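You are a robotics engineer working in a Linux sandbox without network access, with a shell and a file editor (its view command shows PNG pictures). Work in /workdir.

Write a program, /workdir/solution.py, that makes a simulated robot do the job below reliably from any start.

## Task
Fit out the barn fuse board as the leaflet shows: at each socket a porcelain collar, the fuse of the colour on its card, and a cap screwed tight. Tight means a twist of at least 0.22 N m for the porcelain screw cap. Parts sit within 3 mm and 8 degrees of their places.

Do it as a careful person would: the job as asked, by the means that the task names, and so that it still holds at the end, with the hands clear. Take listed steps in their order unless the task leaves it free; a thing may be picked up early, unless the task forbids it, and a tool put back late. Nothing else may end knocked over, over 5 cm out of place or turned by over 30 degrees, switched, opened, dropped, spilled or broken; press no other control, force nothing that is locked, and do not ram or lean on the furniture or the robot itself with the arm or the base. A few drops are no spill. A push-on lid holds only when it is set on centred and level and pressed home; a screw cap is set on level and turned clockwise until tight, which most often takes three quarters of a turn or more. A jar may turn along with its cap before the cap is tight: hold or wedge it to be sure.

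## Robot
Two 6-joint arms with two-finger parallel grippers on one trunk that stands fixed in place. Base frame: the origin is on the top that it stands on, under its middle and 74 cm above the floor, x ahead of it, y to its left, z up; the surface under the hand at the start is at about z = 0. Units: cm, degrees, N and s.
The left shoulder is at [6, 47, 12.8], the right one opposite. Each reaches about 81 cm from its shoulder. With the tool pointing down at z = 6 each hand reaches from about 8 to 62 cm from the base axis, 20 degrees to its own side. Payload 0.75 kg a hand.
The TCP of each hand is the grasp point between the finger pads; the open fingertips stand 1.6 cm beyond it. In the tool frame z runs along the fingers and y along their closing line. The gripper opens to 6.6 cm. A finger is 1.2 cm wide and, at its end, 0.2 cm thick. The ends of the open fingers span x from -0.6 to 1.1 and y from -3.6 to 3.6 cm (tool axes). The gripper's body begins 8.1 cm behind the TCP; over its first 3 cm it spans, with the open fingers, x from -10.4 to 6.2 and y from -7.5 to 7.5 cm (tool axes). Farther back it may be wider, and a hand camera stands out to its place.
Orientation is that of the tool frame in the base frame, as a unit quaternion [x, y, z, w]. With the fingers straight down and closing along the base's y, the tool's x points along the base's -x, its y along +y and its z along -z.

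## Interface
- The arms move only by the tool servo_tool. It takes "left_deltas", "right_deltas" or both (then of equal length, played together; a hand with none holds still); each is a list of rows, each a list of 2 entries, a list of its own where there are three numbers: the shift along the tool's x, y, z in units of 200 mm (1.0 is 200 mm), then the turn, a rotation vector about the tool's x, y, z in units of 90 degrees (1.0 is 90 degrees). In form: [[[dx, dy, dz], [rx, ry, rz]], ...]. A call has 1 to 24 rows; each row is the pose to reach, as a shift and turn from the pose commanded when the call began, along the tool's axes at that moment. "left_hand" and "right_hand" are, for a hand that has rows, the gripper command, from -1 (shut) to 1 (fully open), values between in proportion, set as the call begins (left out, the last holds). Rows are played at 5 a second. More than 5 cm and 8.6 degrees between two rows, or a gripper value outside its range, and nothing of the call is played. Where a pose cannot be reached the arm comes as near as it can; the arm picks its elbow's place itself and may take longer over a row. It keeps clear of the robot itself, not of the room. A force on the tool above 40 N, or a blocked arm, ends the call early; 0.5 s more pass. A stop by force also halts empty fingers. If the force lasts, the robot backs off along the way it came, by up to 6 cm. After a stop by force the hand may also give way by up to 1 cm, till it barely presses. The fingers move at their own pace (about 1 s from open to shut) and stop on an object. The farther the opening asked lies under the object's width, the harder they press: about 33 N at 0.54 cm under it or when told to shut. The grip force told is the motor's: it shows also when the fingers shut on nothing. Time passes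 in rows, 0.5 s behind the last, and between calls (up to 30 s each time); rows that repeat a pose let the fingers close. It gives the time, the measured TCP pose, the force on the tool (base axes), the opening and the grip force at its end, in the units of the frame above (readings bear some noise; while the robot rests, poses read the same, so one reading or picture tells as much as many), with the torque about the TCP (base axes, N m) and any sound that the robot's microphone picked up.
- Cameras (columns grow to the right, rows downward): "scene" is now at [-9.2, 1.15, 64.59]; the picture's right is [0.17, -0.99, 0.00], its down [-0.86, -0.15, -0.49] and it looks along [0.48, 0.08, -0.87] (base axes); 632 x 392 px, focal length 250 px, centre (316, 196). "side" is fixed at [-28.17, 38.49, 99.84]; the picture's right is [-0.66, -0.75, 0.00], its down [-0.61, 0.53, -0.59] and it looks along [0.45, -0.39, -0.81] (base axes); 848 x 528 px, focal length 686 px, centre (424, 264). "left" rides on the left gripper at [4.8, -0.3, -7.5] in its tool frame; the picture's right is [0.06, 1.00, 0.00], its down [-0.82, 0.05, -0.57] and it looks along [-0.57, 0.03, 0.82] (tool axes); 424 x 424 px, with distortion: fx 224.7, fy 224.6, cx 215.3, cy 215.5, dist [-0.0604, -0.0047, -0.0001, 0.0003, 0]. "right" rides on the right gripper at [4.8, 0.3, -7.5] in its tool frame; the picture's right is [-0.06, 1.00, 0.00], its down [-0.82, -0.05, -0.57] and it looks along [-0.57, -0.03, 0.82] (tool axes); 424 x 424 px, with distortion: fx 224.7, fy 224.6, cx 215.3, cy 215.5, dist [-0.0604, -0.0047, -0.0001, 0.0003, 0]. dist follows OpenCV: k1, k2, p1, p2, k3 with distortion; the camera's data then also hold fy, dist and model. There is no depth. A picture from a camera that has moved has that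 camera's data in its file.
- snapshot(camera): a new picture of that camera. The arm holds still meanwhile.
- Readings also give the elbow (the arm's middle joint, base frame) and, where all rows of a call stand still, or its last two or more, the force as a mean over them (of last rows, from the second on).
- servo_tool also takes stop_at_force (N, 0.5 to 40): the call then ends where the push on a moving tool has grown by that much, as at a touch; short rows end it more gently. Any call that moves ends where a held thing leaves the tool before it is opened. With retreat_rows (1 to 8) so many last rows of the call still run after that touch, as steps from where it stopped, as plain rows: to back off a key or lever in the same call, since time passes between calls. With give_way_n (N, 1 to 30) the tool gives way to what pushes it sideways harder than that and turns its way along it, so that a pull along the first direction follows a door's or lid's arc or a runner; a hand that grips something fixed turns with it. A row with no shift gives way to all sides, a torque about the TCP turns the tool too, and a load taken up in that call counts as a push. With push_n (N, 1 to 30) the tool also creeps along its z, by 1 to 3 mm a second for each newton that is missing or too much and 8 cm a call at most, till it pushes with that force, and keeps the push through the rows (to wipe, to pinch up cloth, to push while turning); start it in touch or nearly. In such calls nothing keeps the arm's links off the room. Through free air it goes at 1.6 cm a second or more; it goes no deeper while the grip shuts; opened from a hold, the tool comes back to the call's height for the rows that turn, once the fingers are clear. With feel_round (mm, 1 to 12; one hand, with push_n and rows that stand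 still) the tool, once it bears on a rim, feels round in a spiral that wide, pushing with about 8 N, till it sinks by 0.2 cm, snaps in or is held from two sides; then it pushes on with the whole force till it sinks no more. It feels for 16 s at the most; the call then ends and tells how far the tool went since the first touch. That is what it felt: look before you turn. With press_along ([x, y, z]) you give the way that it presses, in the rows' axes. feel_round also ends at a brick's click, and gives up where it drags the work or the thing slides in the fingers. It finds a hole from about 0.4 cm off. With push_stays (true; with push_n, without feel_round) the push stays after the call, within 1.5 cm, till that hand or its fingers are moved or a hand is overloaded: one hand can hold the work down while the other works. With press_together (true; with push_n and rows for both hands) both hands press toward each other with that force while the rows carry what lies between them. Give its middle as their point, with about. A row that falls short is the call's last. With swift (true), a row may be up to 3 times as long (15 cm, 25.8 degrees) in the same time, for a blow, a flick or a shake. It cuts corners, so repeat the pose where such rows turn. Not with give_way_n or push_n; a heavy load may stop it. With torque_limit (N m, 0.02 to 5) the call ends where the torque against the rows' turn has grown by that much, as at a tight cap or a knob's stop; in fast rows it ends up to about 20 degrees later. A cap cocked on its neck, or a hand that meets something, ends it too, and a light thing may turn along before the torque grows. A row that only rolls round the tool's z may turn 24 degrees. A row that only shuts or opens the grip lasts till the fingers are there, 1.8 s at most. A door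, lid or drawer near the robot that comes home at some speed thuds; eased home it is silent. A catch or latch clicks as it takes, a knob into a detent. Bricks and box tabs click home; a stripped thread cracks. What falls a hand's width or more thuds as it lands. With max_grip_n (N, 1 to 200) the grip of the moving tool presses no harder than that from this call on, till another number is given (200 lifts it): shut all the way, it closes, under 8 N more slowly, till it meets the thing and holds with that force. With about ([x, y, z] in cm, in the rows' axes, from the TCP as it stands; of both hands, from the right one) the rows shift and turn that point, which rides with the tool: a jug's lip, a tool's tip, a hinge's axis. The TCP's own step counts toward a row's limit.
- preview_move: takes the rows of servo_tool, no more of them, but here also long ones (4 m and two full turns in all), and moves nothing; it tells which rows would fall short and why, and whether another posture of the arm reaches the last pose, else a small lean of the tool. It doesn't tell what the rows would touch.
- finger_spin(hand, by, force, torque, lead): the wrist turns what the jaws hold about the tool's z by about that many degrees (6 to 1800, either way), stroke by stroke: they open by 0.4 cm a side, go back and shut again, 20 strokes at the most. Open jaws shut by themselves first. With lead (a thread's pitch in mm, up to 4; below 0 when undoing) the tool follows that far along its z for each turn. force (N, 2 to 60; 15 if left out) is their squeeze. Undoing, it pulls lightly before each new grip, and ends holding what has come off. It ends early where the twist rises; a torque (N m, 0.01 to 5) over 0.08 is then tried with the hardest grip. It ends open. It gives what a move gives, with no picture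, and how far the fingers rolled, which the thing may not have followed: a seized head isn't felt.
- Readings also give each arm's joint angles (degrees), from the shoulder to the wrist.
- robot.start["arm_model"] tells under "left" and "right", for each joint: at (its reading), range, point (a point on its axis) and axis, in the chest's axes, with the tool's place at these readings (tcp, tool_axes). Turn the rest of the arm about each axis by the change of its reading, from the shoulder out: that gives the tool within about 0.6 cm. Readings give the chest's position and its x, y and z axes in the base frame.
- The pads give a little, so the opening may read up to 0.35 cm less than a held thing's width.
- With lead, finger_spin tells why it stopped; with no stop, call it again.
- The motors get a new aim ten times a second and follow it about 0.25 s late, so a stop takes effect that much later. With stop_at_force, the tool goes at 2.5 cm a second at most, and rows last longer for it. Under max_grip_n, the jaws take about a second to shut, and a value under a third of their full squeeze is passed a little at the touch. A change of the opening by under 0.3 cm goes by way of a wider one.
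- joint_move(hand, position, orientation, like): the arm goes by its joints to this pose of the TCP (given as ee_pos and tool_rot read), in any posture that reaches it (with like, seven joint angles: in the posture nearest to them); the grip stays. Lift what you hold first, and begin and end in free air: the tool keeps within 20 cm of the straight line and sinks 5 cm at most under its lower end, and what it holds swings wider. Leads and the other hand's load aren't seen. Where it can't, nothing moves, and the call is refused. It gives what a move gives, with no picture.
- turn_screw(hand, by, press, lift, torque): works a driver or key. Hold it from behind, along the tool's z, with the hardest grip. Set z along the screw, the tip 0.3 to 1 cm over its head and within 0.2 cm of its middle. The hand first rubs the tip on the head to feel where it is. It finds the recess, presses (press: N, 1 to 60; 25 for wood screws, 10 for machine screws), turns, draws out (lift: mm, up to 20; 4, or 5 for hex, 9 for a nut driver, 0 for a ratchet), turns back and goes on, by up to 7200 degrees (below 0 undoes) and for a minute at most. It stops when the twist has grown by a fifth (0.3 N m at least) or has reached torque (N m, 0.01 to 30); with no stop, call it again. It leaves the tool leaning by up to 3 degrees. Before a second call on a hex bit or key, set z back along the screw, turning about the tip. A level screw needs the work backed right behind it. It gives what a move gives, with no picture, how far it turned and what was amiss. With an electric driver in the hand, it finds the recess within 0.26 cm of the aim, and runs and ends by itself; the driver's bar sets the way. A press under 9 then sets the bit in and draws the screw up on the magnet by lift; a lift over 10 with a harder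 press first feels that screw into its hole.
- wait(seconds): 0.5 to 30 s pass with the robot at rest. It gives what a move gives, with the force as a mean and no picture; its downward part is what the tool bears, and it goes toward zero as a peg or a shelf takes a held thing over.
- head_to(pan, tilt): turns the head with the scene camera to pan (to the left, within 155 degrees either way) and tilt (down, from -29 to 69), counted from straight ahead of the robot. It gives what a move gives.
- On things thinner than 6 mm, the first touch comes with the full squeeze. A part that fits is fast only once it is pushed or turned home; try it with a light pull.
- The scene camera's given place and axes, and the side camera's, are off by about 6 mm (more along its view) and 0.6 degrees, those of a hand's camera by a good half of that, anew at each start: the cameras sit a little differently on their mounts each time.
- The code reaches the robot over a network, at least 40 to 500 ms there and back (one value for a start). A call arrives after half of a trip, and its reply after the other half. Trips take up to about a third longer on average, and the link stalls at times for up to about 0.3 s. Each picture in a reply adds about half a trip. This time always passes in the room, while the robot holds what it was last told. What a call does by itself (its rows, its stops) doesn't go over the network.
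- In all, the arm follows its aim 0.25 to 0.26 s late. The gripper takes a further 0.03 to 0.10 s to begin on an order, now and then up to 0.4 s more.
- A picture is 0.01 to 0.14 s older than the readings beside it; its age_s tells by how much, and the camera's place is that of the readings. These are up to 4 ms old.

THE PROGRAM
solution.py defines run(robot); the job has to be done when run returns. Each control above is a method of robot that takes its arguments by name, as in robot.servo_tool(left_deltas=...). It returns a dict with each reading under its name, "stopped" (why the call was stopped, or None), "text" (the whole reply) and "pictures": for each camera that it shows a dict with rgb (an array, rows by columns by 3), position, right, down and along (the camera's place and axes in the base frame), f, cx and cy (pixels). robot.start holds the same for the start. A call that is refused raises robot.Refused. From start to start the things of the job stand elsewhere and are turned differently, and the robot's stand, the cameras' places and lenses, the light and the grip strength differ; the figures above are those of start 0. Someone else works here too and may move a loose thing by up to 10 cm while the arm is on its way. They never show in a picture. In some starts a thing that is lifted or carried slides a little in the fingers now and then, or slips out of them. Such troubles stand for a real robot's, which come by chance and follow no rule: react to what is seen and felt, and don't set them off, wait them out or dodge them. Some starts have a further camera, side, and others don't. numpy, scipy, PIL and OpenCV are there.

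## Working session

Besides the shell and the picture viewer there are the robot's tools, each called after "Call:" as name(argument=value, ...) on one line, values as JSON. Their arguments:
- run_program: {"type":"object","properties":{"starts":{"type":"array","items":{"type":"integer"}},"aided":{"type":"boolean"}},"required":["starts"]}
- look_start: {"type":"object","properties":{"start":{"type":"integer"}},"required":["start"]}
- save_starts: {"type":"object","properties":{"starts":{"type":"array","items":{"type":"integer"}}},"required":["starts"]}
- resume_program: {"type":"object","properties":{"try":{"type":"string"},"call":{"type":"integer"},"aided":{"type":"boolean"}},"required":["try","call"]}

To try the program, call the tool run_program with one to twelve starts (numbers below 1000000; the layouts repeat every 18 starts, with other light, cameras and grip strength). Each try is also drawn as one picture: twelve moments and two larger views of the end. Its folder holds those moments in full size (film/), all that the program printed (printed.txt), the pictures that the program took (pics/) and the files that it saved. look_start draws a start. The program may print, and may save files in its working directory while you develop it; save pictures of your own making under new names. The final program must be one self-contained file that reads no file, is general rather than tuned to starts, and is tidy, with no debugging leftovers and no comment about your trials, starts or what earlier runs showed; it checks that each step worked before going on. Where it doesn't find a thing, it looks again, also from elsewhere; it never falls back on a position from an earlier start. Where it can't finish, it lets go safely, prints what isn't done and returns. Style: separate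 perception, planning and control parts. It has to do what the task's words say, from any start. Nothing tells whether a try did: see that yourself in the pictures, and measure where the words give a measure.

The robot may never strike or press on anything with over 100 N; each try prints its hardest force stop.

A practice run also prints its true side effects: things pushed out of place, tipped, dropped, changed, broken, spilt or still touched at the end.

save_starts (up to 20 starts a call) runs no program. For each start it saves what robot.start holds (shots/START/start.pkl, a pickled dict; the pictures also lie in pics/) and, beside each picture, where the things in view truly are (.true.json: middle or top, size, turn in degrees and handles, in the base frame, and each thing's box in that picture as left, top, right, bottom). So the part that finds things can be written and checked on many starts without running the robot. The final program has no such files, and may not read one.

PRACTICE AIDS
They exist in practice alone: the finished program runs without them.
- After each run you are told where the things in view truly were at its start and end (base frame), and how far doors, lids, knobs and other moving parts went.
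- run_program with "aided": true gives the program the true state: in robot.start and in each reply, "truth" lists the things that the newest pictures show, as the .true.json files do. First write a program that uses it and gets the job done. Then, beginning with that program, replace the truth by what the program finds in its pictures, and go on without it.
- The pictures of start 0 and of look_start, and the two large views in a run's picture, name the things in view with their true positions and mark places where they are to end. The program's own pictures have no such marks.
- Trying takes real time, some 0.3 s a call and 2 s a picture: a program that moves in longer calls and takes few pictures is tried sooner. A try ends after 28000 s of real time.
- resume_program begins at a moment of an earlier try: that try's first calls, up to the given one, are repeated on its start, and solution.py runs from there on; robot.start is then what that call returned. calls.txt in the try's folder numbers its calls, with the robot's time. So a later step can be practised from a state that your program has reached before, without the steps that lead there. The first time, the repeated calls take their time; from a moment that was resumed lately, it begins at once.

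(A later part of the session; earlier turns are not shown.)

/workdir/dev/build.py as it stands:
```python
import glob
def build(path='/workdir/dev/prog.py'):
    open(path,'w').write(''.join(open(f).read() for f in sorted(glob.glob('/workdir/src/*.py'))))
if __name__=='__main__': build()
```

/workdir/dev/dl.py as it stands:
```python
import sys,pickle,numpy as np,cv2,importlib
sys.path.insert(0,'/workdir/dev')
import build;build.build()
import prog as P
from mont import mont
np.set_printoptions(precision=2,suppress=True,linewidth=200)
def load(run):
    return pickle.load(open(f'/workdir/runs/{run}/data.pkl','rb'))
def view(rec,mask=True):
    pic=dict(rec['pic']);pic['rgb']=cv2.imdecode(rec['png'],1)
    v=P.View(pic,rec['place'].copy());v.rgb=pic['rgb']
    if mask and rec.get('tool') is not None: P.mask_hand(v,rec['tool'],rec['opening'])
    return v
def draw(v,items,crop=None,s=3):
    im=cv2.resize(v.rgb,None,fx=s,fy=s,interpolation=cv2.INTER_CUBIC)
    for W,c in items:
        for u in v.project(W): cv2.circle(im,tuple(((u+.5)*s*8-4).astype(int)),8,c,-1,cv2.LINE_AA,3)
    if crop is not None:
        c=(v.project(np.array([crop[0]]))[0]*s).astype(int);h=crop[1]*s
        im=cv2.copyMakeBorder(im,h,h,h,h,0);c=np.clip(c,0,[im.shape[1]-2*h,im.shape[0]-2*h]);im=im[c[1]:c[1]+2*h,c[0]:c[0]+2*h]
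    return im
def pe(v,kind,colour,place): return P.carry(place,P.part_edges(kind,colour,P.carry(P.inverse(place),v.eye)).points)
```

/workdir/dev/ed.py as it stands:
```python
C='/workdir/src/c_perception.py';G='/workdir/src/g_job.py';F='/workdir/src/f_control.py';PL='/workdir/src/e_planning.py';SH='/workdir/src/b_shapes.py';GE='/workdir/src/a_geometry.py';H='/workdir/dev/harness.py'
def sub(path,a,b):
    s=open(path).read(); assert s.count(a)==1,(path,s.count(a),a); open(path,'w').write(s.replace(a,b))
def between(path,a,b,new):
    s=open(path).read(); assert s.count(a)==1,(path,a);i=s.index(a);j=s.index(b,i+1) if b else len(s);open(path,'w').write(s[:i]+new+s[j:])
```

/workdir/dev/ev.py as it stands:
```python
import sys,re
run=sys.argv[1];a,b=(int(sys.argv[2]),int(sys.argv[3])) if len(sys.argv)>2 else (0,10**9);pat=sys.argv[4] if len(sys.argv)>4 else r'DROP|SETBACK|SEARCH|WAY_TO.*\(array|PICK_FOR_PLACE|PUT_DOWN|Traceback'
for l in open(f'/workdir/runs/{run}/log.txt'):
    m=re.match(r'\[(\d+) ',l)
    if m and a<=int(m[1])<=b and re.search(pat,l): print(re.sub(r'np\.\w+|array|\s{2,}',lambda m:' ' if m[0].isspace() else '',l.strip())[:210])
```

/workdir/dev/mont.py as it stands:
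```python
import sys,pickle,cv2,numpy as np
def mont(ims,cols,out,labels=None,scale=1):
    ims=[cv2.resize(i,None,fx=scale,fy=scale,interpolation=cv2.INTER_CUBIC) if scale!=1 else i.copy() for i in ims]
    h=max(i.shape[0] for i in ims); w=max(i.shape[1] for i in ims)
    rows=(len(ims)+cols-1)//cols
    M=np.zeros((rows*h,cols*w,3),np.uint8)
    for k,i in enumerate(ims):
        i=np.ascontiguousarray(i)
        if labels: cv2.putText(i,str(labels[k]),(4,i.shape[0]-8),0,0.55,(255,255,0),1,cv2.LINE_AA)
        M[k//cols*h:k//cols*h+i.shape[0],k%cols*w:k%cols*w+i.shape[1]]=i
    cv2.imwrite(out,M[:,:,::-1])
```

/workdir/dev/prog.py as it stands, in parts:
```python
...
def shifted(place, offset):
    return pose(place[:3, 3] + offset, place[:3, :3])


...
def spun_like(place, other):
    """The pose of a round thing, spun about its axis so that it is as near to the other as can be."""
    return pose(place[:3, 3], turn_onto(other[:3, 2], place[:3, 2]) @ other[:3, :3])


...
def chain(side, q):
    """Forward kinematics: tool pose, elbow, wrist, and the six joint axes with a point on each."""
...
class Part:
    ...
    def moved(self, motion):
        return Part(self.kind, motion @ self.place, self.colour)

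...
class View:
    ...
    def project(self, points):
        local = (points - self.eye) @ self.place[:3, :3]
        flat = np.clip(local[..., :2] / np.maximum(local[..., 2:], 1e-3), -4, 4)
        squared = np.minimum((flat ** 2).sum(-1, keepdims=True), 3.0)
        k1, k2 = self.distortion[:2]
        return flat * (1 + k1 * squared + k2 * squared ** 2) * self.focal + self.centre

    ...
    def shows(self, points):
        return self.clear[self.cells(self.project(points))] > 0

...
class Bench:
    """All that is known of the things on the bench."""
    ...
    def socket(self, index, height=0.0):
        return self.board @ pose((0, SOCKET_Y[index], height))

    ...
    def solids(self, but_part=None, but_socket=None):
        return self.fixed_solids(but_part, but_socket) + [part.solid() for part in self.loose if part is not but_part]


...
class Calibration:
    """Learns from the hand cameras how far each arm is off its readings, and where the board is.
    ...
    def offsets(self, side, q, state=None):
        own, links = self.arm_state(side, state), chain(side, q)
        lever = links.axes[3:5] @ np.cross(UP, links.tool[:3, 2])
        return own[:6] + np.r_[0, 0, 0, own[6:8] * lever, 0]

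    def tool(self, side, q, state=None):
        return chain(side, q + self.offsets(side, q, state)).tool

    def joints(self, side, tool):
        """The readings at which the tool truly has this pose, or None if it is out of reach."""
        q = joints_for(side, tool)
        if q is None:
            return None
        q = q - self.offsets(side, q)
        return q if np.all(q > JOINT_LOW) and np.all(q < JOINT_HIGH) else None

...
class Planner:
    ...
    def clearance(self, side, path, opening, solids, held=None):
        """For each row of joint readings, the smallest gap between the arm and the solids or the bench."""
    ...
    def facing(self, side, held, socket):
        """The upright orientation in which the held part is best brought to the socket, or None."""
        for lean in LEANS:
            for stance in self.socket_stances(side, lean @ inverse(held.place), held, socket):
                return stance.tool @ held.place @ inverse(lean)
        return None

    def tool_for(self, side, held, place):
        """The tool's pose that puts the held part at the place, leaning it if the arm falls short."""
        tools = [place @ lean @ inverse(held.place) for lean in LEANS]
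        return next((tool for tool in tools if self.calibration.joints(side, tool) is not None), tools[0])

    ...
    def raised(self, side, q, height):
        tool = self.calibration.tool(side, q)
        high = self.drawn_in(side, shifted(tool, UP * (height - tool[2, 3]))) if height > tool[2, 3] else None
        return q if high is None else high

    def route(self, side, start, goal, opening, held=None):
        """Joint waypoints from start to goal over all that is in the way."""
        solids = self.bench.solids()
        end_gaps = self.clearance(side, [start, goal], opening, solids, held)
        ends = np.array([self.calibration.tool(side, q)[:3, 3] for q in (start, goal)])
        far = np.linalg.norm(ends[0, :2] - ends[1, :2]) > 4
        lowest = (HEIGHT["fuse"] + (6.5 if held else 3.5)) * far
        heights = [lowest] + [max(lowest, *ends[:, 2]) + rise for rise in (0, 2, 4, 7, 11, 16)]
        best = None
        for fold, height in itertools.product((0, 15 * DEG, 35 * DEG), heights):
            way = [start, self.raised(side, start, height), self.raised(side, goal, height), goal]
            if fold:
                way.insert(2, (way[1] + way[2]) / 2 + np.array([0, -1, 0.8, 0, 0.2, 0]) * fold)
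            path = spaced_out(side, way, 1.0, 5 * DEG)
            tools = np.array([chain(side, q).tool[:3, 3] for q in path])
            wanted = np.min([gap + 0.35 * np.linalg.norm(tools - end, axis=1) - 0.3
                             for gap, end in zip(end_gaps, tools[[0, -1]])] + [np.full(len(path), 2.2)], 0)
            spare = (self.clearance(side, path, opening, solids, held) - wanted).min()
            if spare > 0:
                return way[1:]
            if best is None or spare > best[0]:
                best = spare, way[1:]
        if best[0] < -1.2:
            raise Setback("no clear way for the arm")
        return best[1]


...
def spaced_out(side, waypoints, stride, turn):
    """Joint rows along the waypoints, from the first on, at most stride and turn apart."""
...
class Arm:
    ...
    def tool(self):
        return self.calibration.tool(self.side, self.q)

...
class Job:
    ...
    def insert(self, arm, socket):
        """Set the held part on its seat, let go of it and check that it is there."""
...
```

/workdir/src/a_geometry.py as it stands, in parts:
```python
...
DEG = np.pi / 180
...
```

```bash
cd /workdir/dev; python ev.py 019_start23 100 152 'move|SURVEY|STEP|grip|SEE_LOOSE|SEE_HELD|DROP|SEARCH|REPLY' | cut -c1-130 | tail -22; python - <<'E'
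from dl import *
D=load('019_start23');ims=[];lab=[]
for r in D['data']:
    if 135<=r['n']<=160:
        print(r['n'],r['caller'],[(t['name'].split()[0][:5],t['centre'],t['tilt']) for t in r['truth'] if 'cartridge' in t['name'] or 'collar' in t['name'] and t['centre'][2]!=4.8])
E
```

```text
[131 269s] grip 5.9 -> 5.84 0.0
[132 270s] move l 1.90 to [30.3 3.7 7.8] err [ 0.07 -0.13 0.07] dq [ 0. -1.15 -1.83 -0.04 2.99 0.08] eq [ 0. 0.05 -0.22 -0. -0.11 
[133 270s] STEP fit collar 0
[133 270s] STEP pick ('collar', ([28.8, 30.1, 0.5]))
[135 278s] move l 26.52 to [28.7 29.9 4.5] err [ 0.05 -0.09 0.03] dq [ 24.24 -31.96 54.71 -1.45 -20.74 121.77] eq [-0.21 0.1 -0.2 
[136 278s] SEE_LOOSE collar [28.78 30.53 0.58] [-0. 0. 1.] ([28.5, 30.2, 0.6], 0)
[137 280s] move l 1.29 to [28.7 30.4 3.3] err [-0. -0.02 0.01] dq [ 0.47 1.15 1.66 -0.2 -2.88 0.52] eq [-0.03 0.07 -0.12 -0.03 0.1
[138 282s] move l 1.21 to [28.7 30.4 2.1] err [ 0.03 0.18 -0.03] dq [ 0.03 1.69 0.98 0.02 -2.79 0.08] eq [ 0.38 -0.03 0.12 -0.11 -
[139 282s] SEE_LOOSE collar [28.83 30.58 0.63] [-0. -0. 1.] ([28.5, 30.2, 0.6], 0)
[140 283s] move l 0.41 to [28.7 30.4 1.9] err [0.07 0.05 0.04] dq [-0.88 0.61 -0.15 0.56 -0.49 -1.27] eq [ 0.13 -0.08 -0. 0.09 -0.
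[141 286s] grip 0 -> 4.66 21.4
[142 287s] move l 2.70 to [28.7 30.4 4.6] err [-0.05 0. 0.08] dq [ 0. -3.86 -2.04 -0.04 5.9 0.04] eq [-0.18 -0.23 0.09 0.22 0.05 -
[143 287s] SEE_HELD True collar [-0.09 -0.02 1.79] [-0.7 -1.2] world [28.66 30.56 3.47] [-1.8 0.1] ([28.4, 30.2, 3.3], 0)
[143 287s] STEP insert left 0
[144 293s] move l 26.05 to [30.9 20.2 28.5] err [-0.05 0.03 -0.03] dq [-10.86 5.12 -54.24 -0.75 48.64 -64.42] eq [ 0.04 -0.17 0.28
[145 295s] DROP collar 24 37 [30.9 20.1 27.2]
[145 295s] STEP recover
[146 298s] grip 0 -> 0.0 15.2
[147 299s] move l 1.00 to [30.8 15.7 29.4] err [-0.04 -0.19 0.46] dq [ 0. 0.55 -2.72 -0.02 2.17 -0.02] eq [-0.22 -0.03 -0.86 -0. 0
[147 299s] STEP search ('collar', ([30.8, 15.5, 27.1]))
[149 303s] move l 15.17 to [31. 15.3 14.7] err [-0.04 0.08 -0.04] dq [ -2.21 5.29 22.19 4.88 -19.05 32.78] eq [-0.05 -0.1 0.24 0.1
[151 307s] move l 15.04 to [16. 15.3 14.7] err [ 0.01 -0.03 -0.02] dq [-21.41 -12.66 16.94 -0.15 -4.22 -0.87] eq [ 0.13 0.1 -0.09 
136 pick [('green', [33.8, 18.3, 2.5], 0), ('porce', [28.5, 30.2, 0.6], 0), ('blue', [29.8, 36.0, 2.5], 0), ('red', [20.0, 30.1, 2.5], 0), ('yello', [6.5, 5.9, 2.5], 0)]
139 pick [('green', [33.8, 18.3, 2.5], 0), ('porce', [28.5, 30.2, 0.6], 0), ('blue', [29.8, 36.0, 2.5], 0), ('red', [20.0, 30.1, 2.5], 0), ('yello', [6.5, 5.9, 2.5], 0)]
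143 pick [('green', [33.8, 18.3, 2.5], 0), ('porce', [28.4, 30.2, 3.3], 0), ('blue', [29.8, 36.0, 2.5], 0), ('red', [20.0, 30.1, 2.5], 0), ('yello', [6.5, 5.9, 2.5], 0)]
150 close_views [('green', [-1013.9, -54.5, -6076.2], 150), ('porce', [32.5, 34.4, 0.6], 0), ('blue', [27.4, 38.8, 1.1], 90), ('red', [20.0, 30.1, 2.5], 0), ('yello', [6.5, 5.9, 2.5], 0)]
152 close_views [('green', [-1013.9, -54.5, -6076.2], 150), ('porce', [32.5, 34.4, 0.6], 0), ('blue', [27.4, 38.8, 1.1], 90), ('red', [20.0, 30.1, 2.5], 0), ('yello', [6.5, 5.9, 2.5], 0)]
154 close_views [('green', [-1013.9, -54.5, -6076.2], 150), ('porce', [32.5, 34.4, 0.6], 0), ('blue', [27.4, 38.8, 1.1], 90), ('red', [20.0, 30.1, 2.5], 0), ('yello', [6.5, 5.9, 2.5], 0)]
156 close_views [('green', [-1013.9, -54.5, -6076.2], 150), ('porce', [32.5, 34.4, 0.6], 0), ('blue', [27.4, 38.8, 1.1], 90), ('red', [20.0, 30.1, 2.5], 0), ('yello', [6.5, 5.9, 2.5], 0)]
159 scene [('green', [-1013.9, -54.5, -6076.2], 150), ('porce', [32.5, 34.4, 0.6], 0), ('blue', [27.4, 38.8, 1.1], 90), ('red', [20.0, 30.1, 2.5], 0), ('yello', [6.5, 5.9, 2.5], 0)]
```

```bash
cd /workdir/dev; cat > t_route.py <<'E'
from dl import *
def bench_at(r):
    s=r['bench'];B=P.Bench(s['board'],s['colours'],s['leaflet'],s['block']);mk=lambda d:P.Part(d[0],d[2],d[1])
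    B.loose=[mk(d) for d in s['loose']];B.fitted=[{d[0]:mk(d) for d in f} for f in s['fitted']];return B
def cal(D):
    c=P.Calibration(D['mounts']);c.state=D['state'];return c
if __name__=='__main__':
  import glob
  for run in ('019_start23','019_start19','019_start21','019_start25','019_start26','019_start22'):
    D=load(run);R=[r for r in D['data'] if r['side']!='scene'];c=cal(D);out=[]
    for a,b in zip(R,R[1:]):
        if a['held'] and a['caller']=='pick':
            B=bench_at(a);pl=P.Planner(B,c);held=P.Part(a['held'][0],a['held'][2],a['held'][1]);side=a['side']
            if b['caller']=='aim': q=b['q']
            elif run=='019_start23' and a['n']==143:
                f=pl.facing(side,held,0);q=c.joints(side,pl.tool_for(side,held,P.shifted(P.spun_like(B.socket(0),f),P.UP*6.63)))
            else: continue
            way=pl.route(side,a['q'],q,a['opening'],held);path=P.spaced_out(side,[a['q']]+way,1.0,5*P.DEG)
            z=[held.moved(c.tool(side,x)).place[2,3] for x in path];out.append((a['n'],held.kind,len(way),round(max(z),1)))
            if max(z)>20:
                print(a['n'],np.degrees(a['q']),np.degrees(q));print(pl.clearance(side,path,a['opening'],B.solids(),held).round(1),np.round(z))
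    print(run,out)
E
python t_route.py
```

```text
143 [-35.05  -3.7  131.34  -1.83  52.9   90.13] [-54.8   18.42  92.57  -2.21  69.92 -26.12]
[ 1.9  1.9  2.   2.3  2.7  3.3  4.   4.7  5.5  6.4  7.2  8.1  8.9  9.8 10.7 11.6 12.5 13.4 14.3 15.2 16.2 17.1 18.  18.9 19.8 20.8 21.1 21.4 21.7 22.  22.2 22.1 22.  21.9 21.7 21.5 21.4 21.2 21.
 20.8 20.7 20.5 20.1 19.7 19.5 19.2 19.1 18.4 17.8 17.2 16.6 15.6 14.7 13.7 12.7 11.8 10.8  9.8  8.9  7.9  7.   6.   5.1  4.1  3.2  2.3  1.4] [ 3.  4.  5.  5.  6.  7.  8.  9. 10. 11. 12. 12. 13. 14. 15. 16. 17. 18. 19. 20. 21. 22. 23. 24. 25. 26. 26. 26. 26. 26. 27. 27. 27. 27. 27. 27. 27. 27. 27. 27. 27. 26. 26. 26. 26. 26. 26. 25. 24.
 23. 22. 21. 20. 19. 18. 17. 16. 15. 14. 13. 12. 11. 10.  9.  8.  8.  7.]
019_start23 [(74, 'collar', 3, np.float64(12.4)), (98, 'collar', 3, np.float64(12.2)), (120, 'collar', 3, np.float64(9.8)), (143, 'collar', 3, np.float64(26.8)), (192, 'collar', 3, np.float64(10.4)), (303, 'fuse', 3, np.float64(8.7)), (411, 'fuse', 3, np.float64(9.0)), (544, 'fuse', 3, np.float64(8.7)), (1182, 'cap', 3, np.float64(12.2)), (1332, 'cap', 3, np.float64(12.0)), (1414, 'cap', 3, np.float64(11.0))]
019_start19 [(71, 'collar', 3, np.float64(9.6)), (93, 'collar', 3, np.float64(11.7)), (138, 'collar', 3, np.float64(13.8)), (162, 'collar', 3, np.float64(9.8)), (352, 'fuse', 3, np.float64(8.6)), (413, 'fuse', 3, np.float64(9.9)), (479, 'fuse', 3, np.float64(8.5)), (524, 'fuse', 3, np.float64(8.7)), (581, 'cap', 3, np.float64(11.7)), (654, 'cap', 3, np.float64(10.7)), (781, 'cap', 3, np.float64(11.2)), (912, 'cap', 3, np.float64(10.6))]
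019_start21 [(52, 'collar', 3, np.float64(10.0)), (75, 'collar', 3, np.float64(10.5)), (106, 'collar', 3, np.float64(10.5)), (150, 'collar', 3, np.float64(11.3)), (244, 'fuse', 3, np.float64(9.3)), (345, 'fuse', 3, np.float64(8.1)), (391, 'fuse', 3, np.float64(8.9)), (412, 'fuse', 3, np.float64(8.9)), (520, 'cap', 3, np.float64(11.0)), (613, 'cap', 3, np.float64(11.1)), (694, 'cap', 3, np.float64(10.0)), (831, 'cap', 3, np.float64(10.5))]
019_start25 [(59, 'collar', 3, np.float64(11.8)), (99, 'collar', 3, np.float64(11.9)), (122, 'collar', 3, np.float64(11.7)), (168, 'collar', 3, np.float64(10.0)), (262, 'fuse', 3, np.float64(8.7)), (376, 'fuse', 3, np.float64(8.6)), (464, 'fuse', 3, np.float64(8.8)), (484, 'fuse', 3, np.float64(12.1)), (569, 'cap', 3, np.float64(10.7)), (666, 'cap', 3, np.float64(11.0)), (753, 'cap', 3, np.float64(11.2)), (846, 'cap', 3, np.float64(10.2))]
019_start26 [(71, 'collar', 3, np.float64(11.0)), (98, 'collar', 3, np.float64(12.4)), (125, 'collar', 3, np.float64(10.9)), (166, 'collar', 3, np.float64(9.8)), (244, 'fuse', 3, np.float64(8.8)), (312, 'fuse', 3, np.float64(9.1)), (363, 'fuse', 3, np.float64(8.8)), (471, 'fuse', 3, np.float64(8.6)), (582, 'cap', 3, np.float64(11.0)), (674, 'cap', 3, np.float64(11.8)), (777, 'cap', 3, np.float64(11.4)), (918, 'cap', 3, np.float64(10.6))]
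251 [-106.13   -7.38  126.9     0.76   59.23   -1.28] [-70.52  41.95  46.81   2.01  92.02 -55.85]
[ 3.3  4.2  5.1  5.8  5.7  5.7  5.7  5.7  5.8  5.9  6.   6.1  6.3  6.6  6.8  7.1  6.2  5.4  4.7  4.1  3.6  3.3  3.2  3.2  3.5  3.1  2.7  2.6  2.7  3.   3.6  4.1  4.3  4.7  5.   5.   5.1  5.4  5.9
  6.5  7.1  7.9  8.7  9.6 10.5 11.4 12.4 13.4 14.4 14.  13.6 13.2 12.8 12.5 12.2 11.3 10.4  9.5  8.6  7.7  6.8  5.9  5.   4.1  3.1  2.2  1.3] [ 3.  4.  5.  6.  7.  8.  9. 10. 11. 12. 13. 14. 15. 16. 17. 18. 18. 18. 19. 19. 19. 20. 20. 20. 20. 20. 21. 21. 21. 21. 21. 21. 21. 21. 21. 21. 21. 21. 21. 21. 21. 21. 21. 20. 20. 20. 20. 20. 19.
 19. 19. 18. 18. 18. 18. 17. 16. 15. 14. 13. 12. 11. 10.  9.  8.  7.  7.]
1058 [ 24.34   7.68 111.64  -3.32  60.12  -0.79] [70.93 41.65 46.58 -3.21 91.54 58.71]
[ 3.4  4.2  5.1  5.1  5.   5.   5.   5.   5.   5.1  5.2  5.4  5.6  6.   6.5  7.1  7.8  8.5  8.   7.6  7.2  6.8  6.5  6.3  6.1  5.9  5.8  5.8  5.3  4.9  4.7  4.7  4.8  5.   5.3  5.6  5.9  6.3  6.7
  7.1  7.5  7.7  8.   8.3  8.6  8.9  9.3  9.7 10.2 10.6 11.1 11.6 12.1 12.7 13.3 13.5 13.3 13.1 12.9 12.6 12.5 12.3 11.4 10.6  9.7  8.8  7.9  6.9  6.   5.1  4.1  3.2  2.2  1.3] [ 3.  4.  5.  6.  7.  8.  9. 10. 11. 12. 13. 14. 15. 16. 17. 18. 19. 20. 20. 20. 20. 20. 20. 21. 21. 21. 21. 21. 21. 21. 21. 21. 21. 22. 22. 22. 22. 22. 22. 22. 22. 22. 22. 22. 21. 21. 21. 21. 21.
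 21. 21. 21. 21. 21. 21. 20. 20. 20. 20. 20. 20. 20. 19. 18. 17. 16. 15. 14. 13. 12. 11. 10.  9.  9.]
019_start22 [(52, 'collar', 3, np.float64(14.9)), (77, 'collar', 3, np.float64(11.2)), (118, 'collar', 3, np.float64(12.2)), (158, 'collar', 3, np.float64(10.1)), (227, 'fuse', 3, np.float64(8.7)), (251, 'fuse', 3, np.float64(21.2)), (956, 'fuse', 3, np.float64(8.4)), (1058, 'cap', 3, np.float64(21.6)), (1225, 'cap', 3, np.float64(16.1)), (1361, 'cap', 3, np.float64(12.6))]
```

```bash
cd /workdir/dev; python - <<'E'
from ed import *
between(PL,'        heights = [lowest] + [max(lowest','        if best[0] < -1.2','''        heights = [lowest] + [max(lowest, *ends[:, 2]) + rise for rise in (0, 2, 4, 7, 11, 16)]
        best = None
        for fold, height in sorted(itertools.product((0, 15, 35), heights), key=lambda way: 0.25 * way[0] + way[1]):
            way = [start, self.raised(side, start, height), self.raised(side, goal, height), goal]
            if fold:
                way.insert(2, (way[1] + way[2]) / 2 + np.array([0, -1, 0.8, 0, 0.2, 0]) * fold * DEG)
            path = spaced_out(side, way, 1.0, 5 * DEG)
            tools = np.array([chain(side, q + self.calibration.offsets(side, q)).tool[:3, 3] for q in path])
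            wanted = np.min([gap + np.linalg.norm((tools - end) * (0.35, 0.35, 0.08), axis=1) - 0.3
                             for gap, end in zip(end_gaps, ends)] + [np.full(len(path), 2.2)], 0)
            spare = (self.clearance(side, path, opening, solids, held) - wanted).min()
            if spare > 0:
                return way[1:]
            if best is None or spare > best[0] + 0.15:
                best = spare, way[1:]
''')
sub(PL,"np.array([chain(side, q + self.calibration.offsets(side, q)).tool[:3, 3] for q in path])","np.array([self.calibration.tool(side, q)[:3, 3] for q in path])")
E
python t_route.py 2>&1 | sed 's/np.float64//g' | cut -c1-330; python ev.py 019_start22 300 900 | grep -v WAY_TO | cut -c1-150; python ev.py 019_start27 0 1100 | grep -v WAY_TO | cut -c1-150 | head -40
```

```text
019_start23 [(74, 'collar', 3, (12.4)), (98, 'collar', 3, (12.2)), (120, 'collar', 3, (9.8)), (143, 'collar', 3, (10.5)), (192, 'collar', 3, (10.4)), (303, 'fuse', 3, (8.7)), (411, 'fuse', 3, (9.0)), (544, 'fuse', 3, (8.7)), (1182, 'cap', 3, (12.2)), (1332, 'cap', 3, (12.0)), (1414, 'cap', 3, (11.0))]
019_start19 [(71, 'collar', 3, (9.6)), (93, 'collar', 3, (11.7)), (138, 'collar', 4, (17.3)), (162, 'collar', 3, (9.8)), (352, 'fuse', 3, (8.6)), (413, 'fuse', 3, (9.9)), (479, 'fuse', 3, (8.5)), (524, 'fuse', 3, (8.7)), (581, 'cap', 3, (11.7)), (654, 'cap', 3, (10.7)), (781, 'cap', 3, (11.2)), (912, 'cap', 3, (10.6))]
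019_start21 [(52, 'collar', 3, (10.0)), (75, 'collar', 3, (10.5)), (106, 'collar', 3, (10.5)), (150, 'collar', 3, (11.3)), (244, 'fuse', 3, (9.3)), (345, 'fuse', 3, (8.1)), (391, 'fuse', 3, (8.9)), (412, 'fuse', 3, (8.9)), (520, 'cap', 3, (11.0)), (613, 'cap', 3, (11.1)), (694, 'cap', 3, (10.0)), (831, 'cap', 3, (10.5))]
019_start25 [(59, 'collar', 3, (11.8)), (99, 'collar', 3, (11.9)), (122, 'collar', 3, (11.7)), (168, 'collar', 3, (10.0)), (262, 'fuse', 3, (8.7)), (376, 'fuse', 3, (8.6)), (464, 'fuse', 3, (8.8)), (484, 'fuse', 3, (12.1)), (569, 'cap', 3, (10.7)), (666, 'cap', 3, (11.0)), (753, 'cap', 3, (11.2)), (846, 'cap', 3, (9.8))]
019_start26 [(71, 'collar', 3, (11.0)), (98, 'collar', 3, (12.4)), (125, 'collar', 3, (10.9)), (166, 'collar', 3, (9.8)), (244, 'fuse', 3, (8.8)), (312, 'fuse', 3, (9.1)), (363, 'fuse', 3, (8.8)), (471, 'fuse', 3, (8.6)), (582, 'cap', 3, (11.0)), (674, 'cap', 3, (11.8)), (777, 'cap', 3, (11.4)), (918, 'cap', 3, (10.6))]
019_start22 [(52, 'collar', 3, (14.9)), (77, 'collar', 3, (11.2)), (118, 'collar', 3, (12.2)), (158, 'collar', 3, (10.1)), (227, 'fuse', 3, (8.7)), (251, 'fuse', 4, (13.4)), (956, 'fuse', 3, (8.4)), (1058, 'cap', 4, (19.3)), (1225, 'cap', 4, (12.7)), (1361, 'cap', 4, (11.5))]
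[337 811s] SEARCH green fuse [15.5 4.87 13.1 ] -> None
[343 833s] SETBACK ('the green fuse is not where it was',) ['g', 'pick', 'g', 'see_loose']
[408 1073s] SEARCH green fuse [ 5.6 -3.5 2.5] -> None
[414 1096s] SETBACK ('the green fuse is not where it was',) ['g', 'pick', 'g', 'see_loose']
[480 1332s] SEARCH green fuse [ 5.6 -4.2 2.5] -> None
[508 1427s] SETBACK ('the green fuse is not where it was',) ['g', 'pick', 'g', 'see_loose']
[575 1680s] SEARCH green fuse [ 8.4 -1.75 2.5 ] -> None
[599 1757s] SETBACK ('no green fuse is in sight',) ['comp', 'complete', 'g', 'fit']
[659 1987s] SEARCH green fuse [24.7 0.03 2.5 ] -> None
[685 2076s] SETBACK ('the green fuse is not where it was',) ['g', 'pick', 'g', 'see_loose']
[750 2314s] SEARCH green fuse [ 8.05 -2.1 2.5 ] -> None
[774 2394s] SETBACK ('no green fuse is in sight',) ['comp', 'complete', 'g', 'fit']
[832 2615s] SEARCH green fuse [24.7 0.03 2.5 ] -> None
[869 2720s] DROP blue fuse 8 9 [30. 0.5 11.4]
[869 2720s] SETBACK ('dropped on purpose',) ['g', 'insert', 'travel_to', 'trav']
[881 2758s] SEARCH blue fuse [24.68 3.65 9.4 ] -> (([36.22, -0.13, 1.07]), ([ 0.7 , 0.71, -0. ]), ([36.5, -0.3, 1.1], 90))
[79 165s] DROP collar 21 25 [30.1 4. 16.2]
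[79 165s] SETBACK ('dropped on purpose',) ['g', 'insert', 'travel_to', 'trav']
[158 368s] SEARCH collar [24.27 -3.65 14.36] -> None
[179 436s] SETBACK ('the collar is not where it was',) ['g', 'pick', 'g', 'see_loose']
[237 578s] SEARCH collar [ 26.99 -19.23 0.59] -> None
[289 699s] SETBACK ('the collar is not where it was',) ['g', 'pick', 'g', 'see_loose']
[352 854s] SEARCH collar [ 26.94 -19.19 0.59] -> None
[377 928s] SETBACK ('no clear way for the arm',) ['travel_to', 'trav', 'travel', 'route']
[420 1030s] SEARCH collar [ 56.11 -44.54 0.5 ] -> None
[446 1110s] SETBACK ('the collar is not where it was',) ['g', 'pick', 'g', 'see_loose']
[466 1160s] SETBACK ('the right arm was stopped: stopped in row 11 (right hand): the arm was blocked; the commanded pose is now the measured one',) ['
[493 1228s] SETBACK ('the right arm was stopped: stopped in row 14 (right hand): the arm was blocked (hand on something outside); the commanded pose i
[548 1361s] SEARCH collar [ 26.54 -41.63 0.49] -> None
[575 1442s] SETBACK ('the collar is not where it was',) ['g', 'pick', 'g', 'see_loose']
[618 1539s] SEARCH collar [ 55.88 -44.55 0.53] -> None
[666 1649s] SETBACK ('no collar is in sight',) ['comp', 'complete', 'g', 'fit']
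[734 1830s] SEARCH collar [24.52 0.08 0.55] -> None
[761 1914s] SETBACK ('the collar is not where it was',) ['g', 'pick', 'g', 'see_loose']
[801 2003s] SEARCH collar [ 27. -44.1 0.62] -> None
[828 2086s] SETBACK ('the collar is not where it was',) ['g', 'pick', 'g', 'see_loose']
[868 2174s] SEARCH collar [16.04 59.27 0.59] -> None
[892 2249s] SETBACK ('no collar is in sight',) ['comp', 'complete', 'g', 'fit']
[958 2424s] SEARCH collar [24.52 0.08 0.55] -> None
[983 2499s] SETBACK ('no hand can take the collar where it is',) ['g', 'fit', 'g', 'pick']
[1038 2630s] SEARCH collar [ 3.75 -34.97 0.57] -> None
[1062 2698s] SETBACK ('no hand can take the collar where it is',) ['g', 'fit', 'g', 'pick']
```

```bash
cd /workdir/dev; sed -i 's/key=lambda way: 0.25 \* way\[0\] + way\[1\]/key=lambda way: 0.45 * way[0] + way[1]/' ../src/e_planning.py; cat > t_near.py <<'E'
from dl import *
ims=[];lab=[]
for a in sys.argv[1:]:
    run,x,y,z,lo,hi,m=a.split(':');D=load(run);p=np.array([float(x),float(y),float(z)]);C=[]
    for r in D['data']:
        if r['side']!='scene' and int(lo)<=r['n']<=int(hi):
            v=view(r);u=v.project(p[None])[0]
            if v.shows(p[None])[0] and (p-v.eye)@v.place[:3,2]>3: C.append((np.linalg.norm(p-v.eye),r['n'],r['caller'],v,u))
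    for d,n,c,v,u in sorted(C,key=lambda c:c[0])[:int(m)]:
        ims.append(cv2.resize(cv2.getRectSubPix(v.rgb,(150,150),tuple(map(float,u))),(360,360),interpolation=cv2.INTER_CUBIC));lab.append(f'{run[-2:]} {n} {c[:5]} {d:.0f}')
print(lab);mont(ims,4,'/workdir/v/a.png',lab)
E
python t_near.py 019_start22:5.6:-3.6:1.1:250:480:4 019_start27:35.1:3.7:2.3:80:240:4 019_start24:58.7:-5.8:2.4:200:1000:4
```

```text
['22 343 pick 14', '22 414 pick 15', '22 349 close 23', '22 283 close 25', '27 187 close 25', '27 93 close 26', '27 174 overv 28', '27 179 pick 30', '24 561 pick 23', '24 844 close 25', '24 729 close 25', '24 237 aim 25']
```

View /workdir/v/a.png

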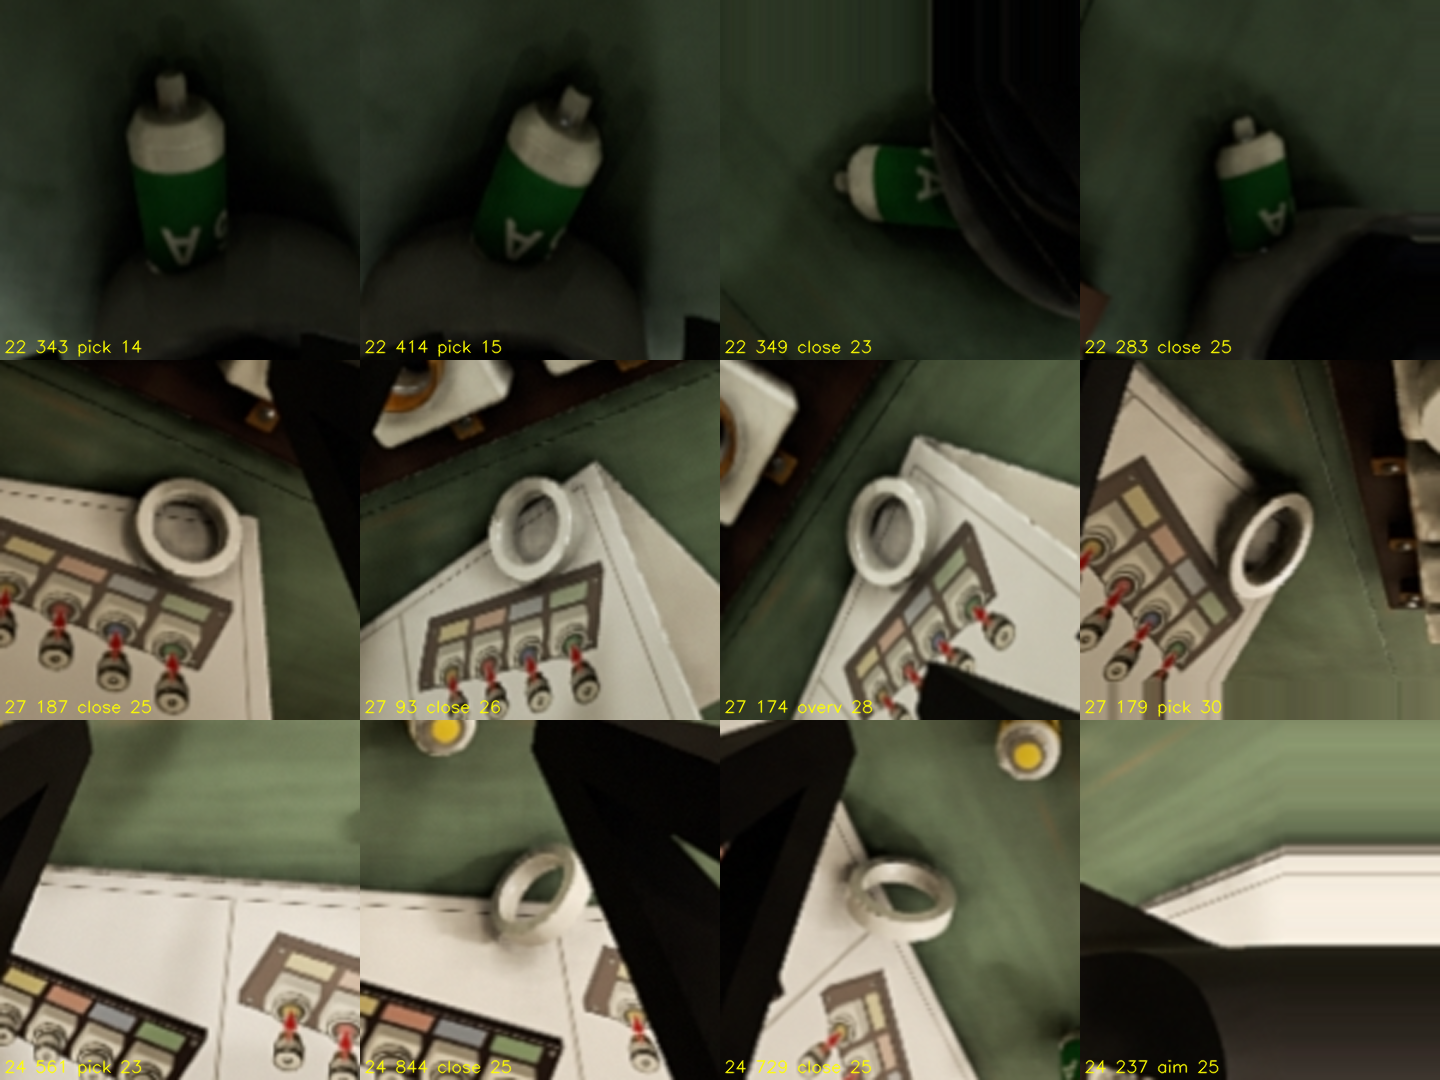

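```bash
cd /workdir/dev; for s in 19 21 22 23 25 26 27; do echo "== $s"; python ev.py 019_start$s 0 9999 'DROP|SETBACK|SEARCH|PUT_DOWN|PICK_FOR_PLACE' | grep -v "on purpose" | grep -B2 -A1 "not where\|slipped\|left the tool\|out of reach" | cut -c1-165 | grep -v "^--" | tail -14; done 2>&1 | grep -v "green fuse \[ [58]\.\|collar \[ *[0-9. -]*\] -> None" | head -90
```

```text
== 19
[219 468s] PICK_FOR_PLACE green fuse left 10.3 4.300000000000001 (38, 'pitch', 52, 'ends', )
[241 525s] PUT_DOWN [13.56 -0.11 0.23]
[242 525s] SETBACK ('the green fuse is not where it was',) ['g', 'fit', 'g', 'see_loose']
[247 538s] SEARCH green fuse [13.57 -0.1 2.73] -> (([15.94, -0.15, 1.16]), ([ 1. , -0.03, -0. ]), ([15.2, -0.3, 1.1], 90))
[269 607s] PUT_DOWN [12.86 -9.59 1.18]
[270 607s] PICK_FOR_PLACE green fuse right 10.1 4.300000000000001 (38, 'pitch', 52, 'ends', )
[273 634s] SETBACK ('the green fuse is not where it was',) ['g', 'pick', 'g', 'see_loose']
[278 648s] SEARCH green fuse [ 10.48 -10.53 0.94] -> (([16.25, -2.88, 1.1 ]), ([ 0.47, 0.88, -0. ]), ([16.2, -2.3, 1.1], 90))
[281 658s] PICK_FOR_PLACE green fuse right 12.7 4.300000000000001 (30, 'pitch', 60, 'ends', )
[284 688s] PICK_FOR_PLACE green fuse right 11.1 4.300000000000001 (38, 'pitch', 52, 'ends', )
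[293 711s] SETBACK ('the green fuse has slipped from the fingers',) ['g', 'pick', 'g', 'see_held']
[299 724s] SEARCH green fuse [16.29 -2.35 5.69] -> (([15.87, -4.09, 1.07]), ([-0.32, -0.95, -0. ]), ([15.4, -4.2, 1.1], 90))
== 21
[90 188s] SETBACK ('the collar is not where it was',) ['g', 'pick', 'g', 'see_loose']
[94 194s] SEARCH collar [31.56 34.88 0.54] -> (([35.14, 30.4 , 0.62]), ([ 0., -0., 1.]), ([35.2, 30.2, 0.6], 0))
[273 569s] SEARCH red fuse [32.77 0.88 11.65] -> (([28.69, -3.12, 3.08]), ([ 0.2 , -0.98, -0. ]), ([28.4, -3.1, 2.9], 90))
[277 582s] PICK_FOR_PLACE red fuse left 1.5 6.6 (0, 'pitch', 90, 'ends', )
[280 607s] SETBACK ('the red fuse is not where it was',) ['g', 'pick', 'g', 'see_loose']
[284 617s] SEARCH red fuse [28.69 -3.12 3.08] -> (([28.77, -3.17, 3.11]), ([ 0.21, -0.98, -0. ]), ([28.4, -3.1, 2.9], 90))
== 22
[343 833s] SETBACK ('the green fuse is not where it was',) ['g', 'pick', 'g', 'see_loose']
[414 1096s] SETBACK ('the green fuse is not where it was',) ['g', 'pick', 'g', 'see_loose']
[508 1427s] SETBACK ('the green fuse is not where it was',) ['g', 'pick', 'g', 'see_loose']
[599 1757s] SETBACK ('no green fuse is in sight',) ['comp', 'complete', 'g', 'fit']
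[659 1987s] SEARCH green fuse [24.7 0.03 2.5 ] -> None
[685 2076s] SETBACK ('the green fuse is not where it was',) ['g', 'pick', 'g', 'see_loose']
[1144 3456s] SEARCH cap [ 29.88 -13.88 13.09] -> (([ 31.01, -20.64, 1.76]), ([-0.55, 0.84, 0.01]), ([31.2, -20.9, 1.8], 90))
[1168 3533s] PICK_FOR_PLACE cap right 0.1 5.6 (0, 'pitch', 90, 'ends', )
[1170 3553s] SETBACK ('the cap is not where it was',) ['g', 'pick', 'g', 'see_loose']
[1174 3563s] SEARCH cap [ 31.01 -20.64 1.76] -> (([ 24.94, -22.35, 1.82]), ([-0.94, 0.35, 0.01]), ([25.1, -22.5, 1.8], 90))
== 23
[378 926s] PICK_FOR_PLACE red fuse left 9.6 4.300000000000001 (38, 'pitch', 52, 'ends', )
[398 980s] PUT_DOWN [11.95 -5.91 0.08]
[425 1035s] SETBACK ('the blue fuse is not where it was',) ['g', 'pick', 'g', 'see_loose']
[429 1042s] SEARCH blue fuse [25.55 38.5 2.5 ] -> (([27.6 , 39.04, 0.99]), ([-0.6, 0.8, 0. ]), ([27.4, 38.8, 1.1], 90))
[455 1125s] PICK_FOR_PLACE blue fuse left 11.5 4.300000000000001 (30, 'pitch', 60, 'ends', )
[460 1156s] SETBACK ('the left arm was stopped: out of reach',) ['settle', 'glide', 'follow', 'follow']
[466 1169s] SEARCH blue fuse [27.83 39.1 1.16] -> (([27.66, 38.95, 0.99]), ([-0.6, 0.8, 0. ]), ([27.4, 38.8, 1.1], 90))
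[1261 3808s] DROP cap 18 22 [ 34.6 -19.4 13.3]
[1266 3815s] SEARCH cap [32.99 -9.89 12.04] -> (([ 30.09, -10.96, 7.78]), ([-0., 0., 1.]), ([34.6, -19.4, 1.7], 0))
[1294 3902s] SETBACK ('the cap is not where it was',) ['g', 'pick', 'g', 'see_loose']
== 25
[43 114s] SETBACK ('the collar is not where it was',) ['g', 'pick', 'g', 'see_loose']
[47 120s] SEARCH collar [55.73 37.44 0.54] -> (([60.55, 34.06, 0.54]), ([ 0., -0., 1.]), ([60.9, 34.0, 0.6], 0))
[294 587s] PICK_FOR_PLACE blue fuse left 12.8 4.300000000000001 (41, 'pitch', 52, 'ends', )
[318 650s] PUT_DOWN [24.07 -0.15 0.44]
[319 650s] SETBACK ('the blue fuse is not where it was',) ['g', 'fit', 'g', 'see_loose']
[323 660s] SEARCH blue fuse [24.05 -0.14 2.94] -> (([20.98, -1.1 , 1.03]), ([-0.77, -0.64, -0. ]), ([21.4, -0.8, 1.1], 90))
== 26
[392 787s] PICK_FOR_PLACE green fuse left 9.7 4.300000000000001 (38, 'pitch', 52, 'ends', )
[412 841s] PUT_DOWN [12.01 -4.49 0.11]
[413 841s] SETBACK ('the green fuse is not where it was',) ['g', 'fit', 'g', 'see_loose']
[418 852s] SEARCH green fuse [12.01 -4.48 2.61] -> (([14.75, -4.93, 1.21]), ([ 0.96, -0.28, 0. ]), ([14.5, -5.2, 1.1], 90))
[850 1872s] DROP cap 6 9 [ 38.6 -10.3 10. ]
[855 1878s] SEARCH cap [ 32.45 -10.39 12.88] -> (([ 29.86, -11.01, 7.91]), ([-0., 0., 1.]), ([30.0, -3.7, 5.9], 0))
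[860 1897s] SETBACK ('the cap is not where it was',) ['g', 'pick', 'g', 'see_loose']
[864 1904s] SEARCH cap [ 29.86 -11.01 7.91] -> (([39.08, -1.53, 1.68]), ([-0., -0., -1.]), ([38.9, -1.9, 1.7], 180))
== 27
[1329 3408s] SETBACK ('the right arm was stopped: stopped in row 8 (right hand): the held thing left the tool; the commanded pose is now the measured one',) ['pick',
[1334 3415s] SEARCH red fuse [11.98 -5.43 5.15] -> (([11.78, -5.9 , 1.06]), ([-1. , 0.02, 0. ]), ([12.5, -6.0, 1.1], 90))
[1430 3633s] DROP blue fuse 6 14 [21.6 21.1 9.5]
[1483 3810s] SEARCH blue fuse [23.28 15.16 12.76] -> None
[1511 3894s] SETBACK ('the blue fuse is not where it was',) ['g', 'pick', 'g', 'see_loose']
[1552 4030s] SEARCH blue fuse [27.65 61.95 2.5 ] -> None
[1579 4110s] SETBACK ('the blue fuse is not where it was',) ['g', 'pick', 'g', 'see_loose']
[1583 4118s] SEARCH blue fuse [27.3 61.95 2.5 ] -> (([28.56, 63.46, 1.14]), ([-0.97, 0.24, 0. ]), ([29.0, 63.3, 1.1], 90))
[1694 4392s] SEARCH cap [ 17.94 -13.3 12.56] -> (([ 22.37, -18.91, 1.87]), ([-0., -0., -1.]), ([23.0, -19.0, 1.7], 180))
[1718 4465s] PICK_FOR_PLACE cap right 13.6 5.6 (52, 'pitch', 128, 'ends', )
[1720 4487s] SETBACK ('the cap is not where it was',) ['g', 'pick', 'g', 'see_loose']
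[1724 4496s] SEARCH cap [ 22.37 -18.91 1.87] -> (([ 22.45, -19.06, 1.4 ]), ([-0. , -0.01, 1. ]), ([23.0, -19.0, 1.7], 180))
[1823 4751s] SETBACK ('the cap is not where it was',) ['g', 'pick', 'g', 'see_loose']
[1827 4758s] SEARCH cap [ 22.45 -19.06 1.4 ] -> (([ 22.47, -18.82, 2.15]), ([-0.01, -0.01, -1. ]), ([23.0, -19.0, 1.7], 180))
```

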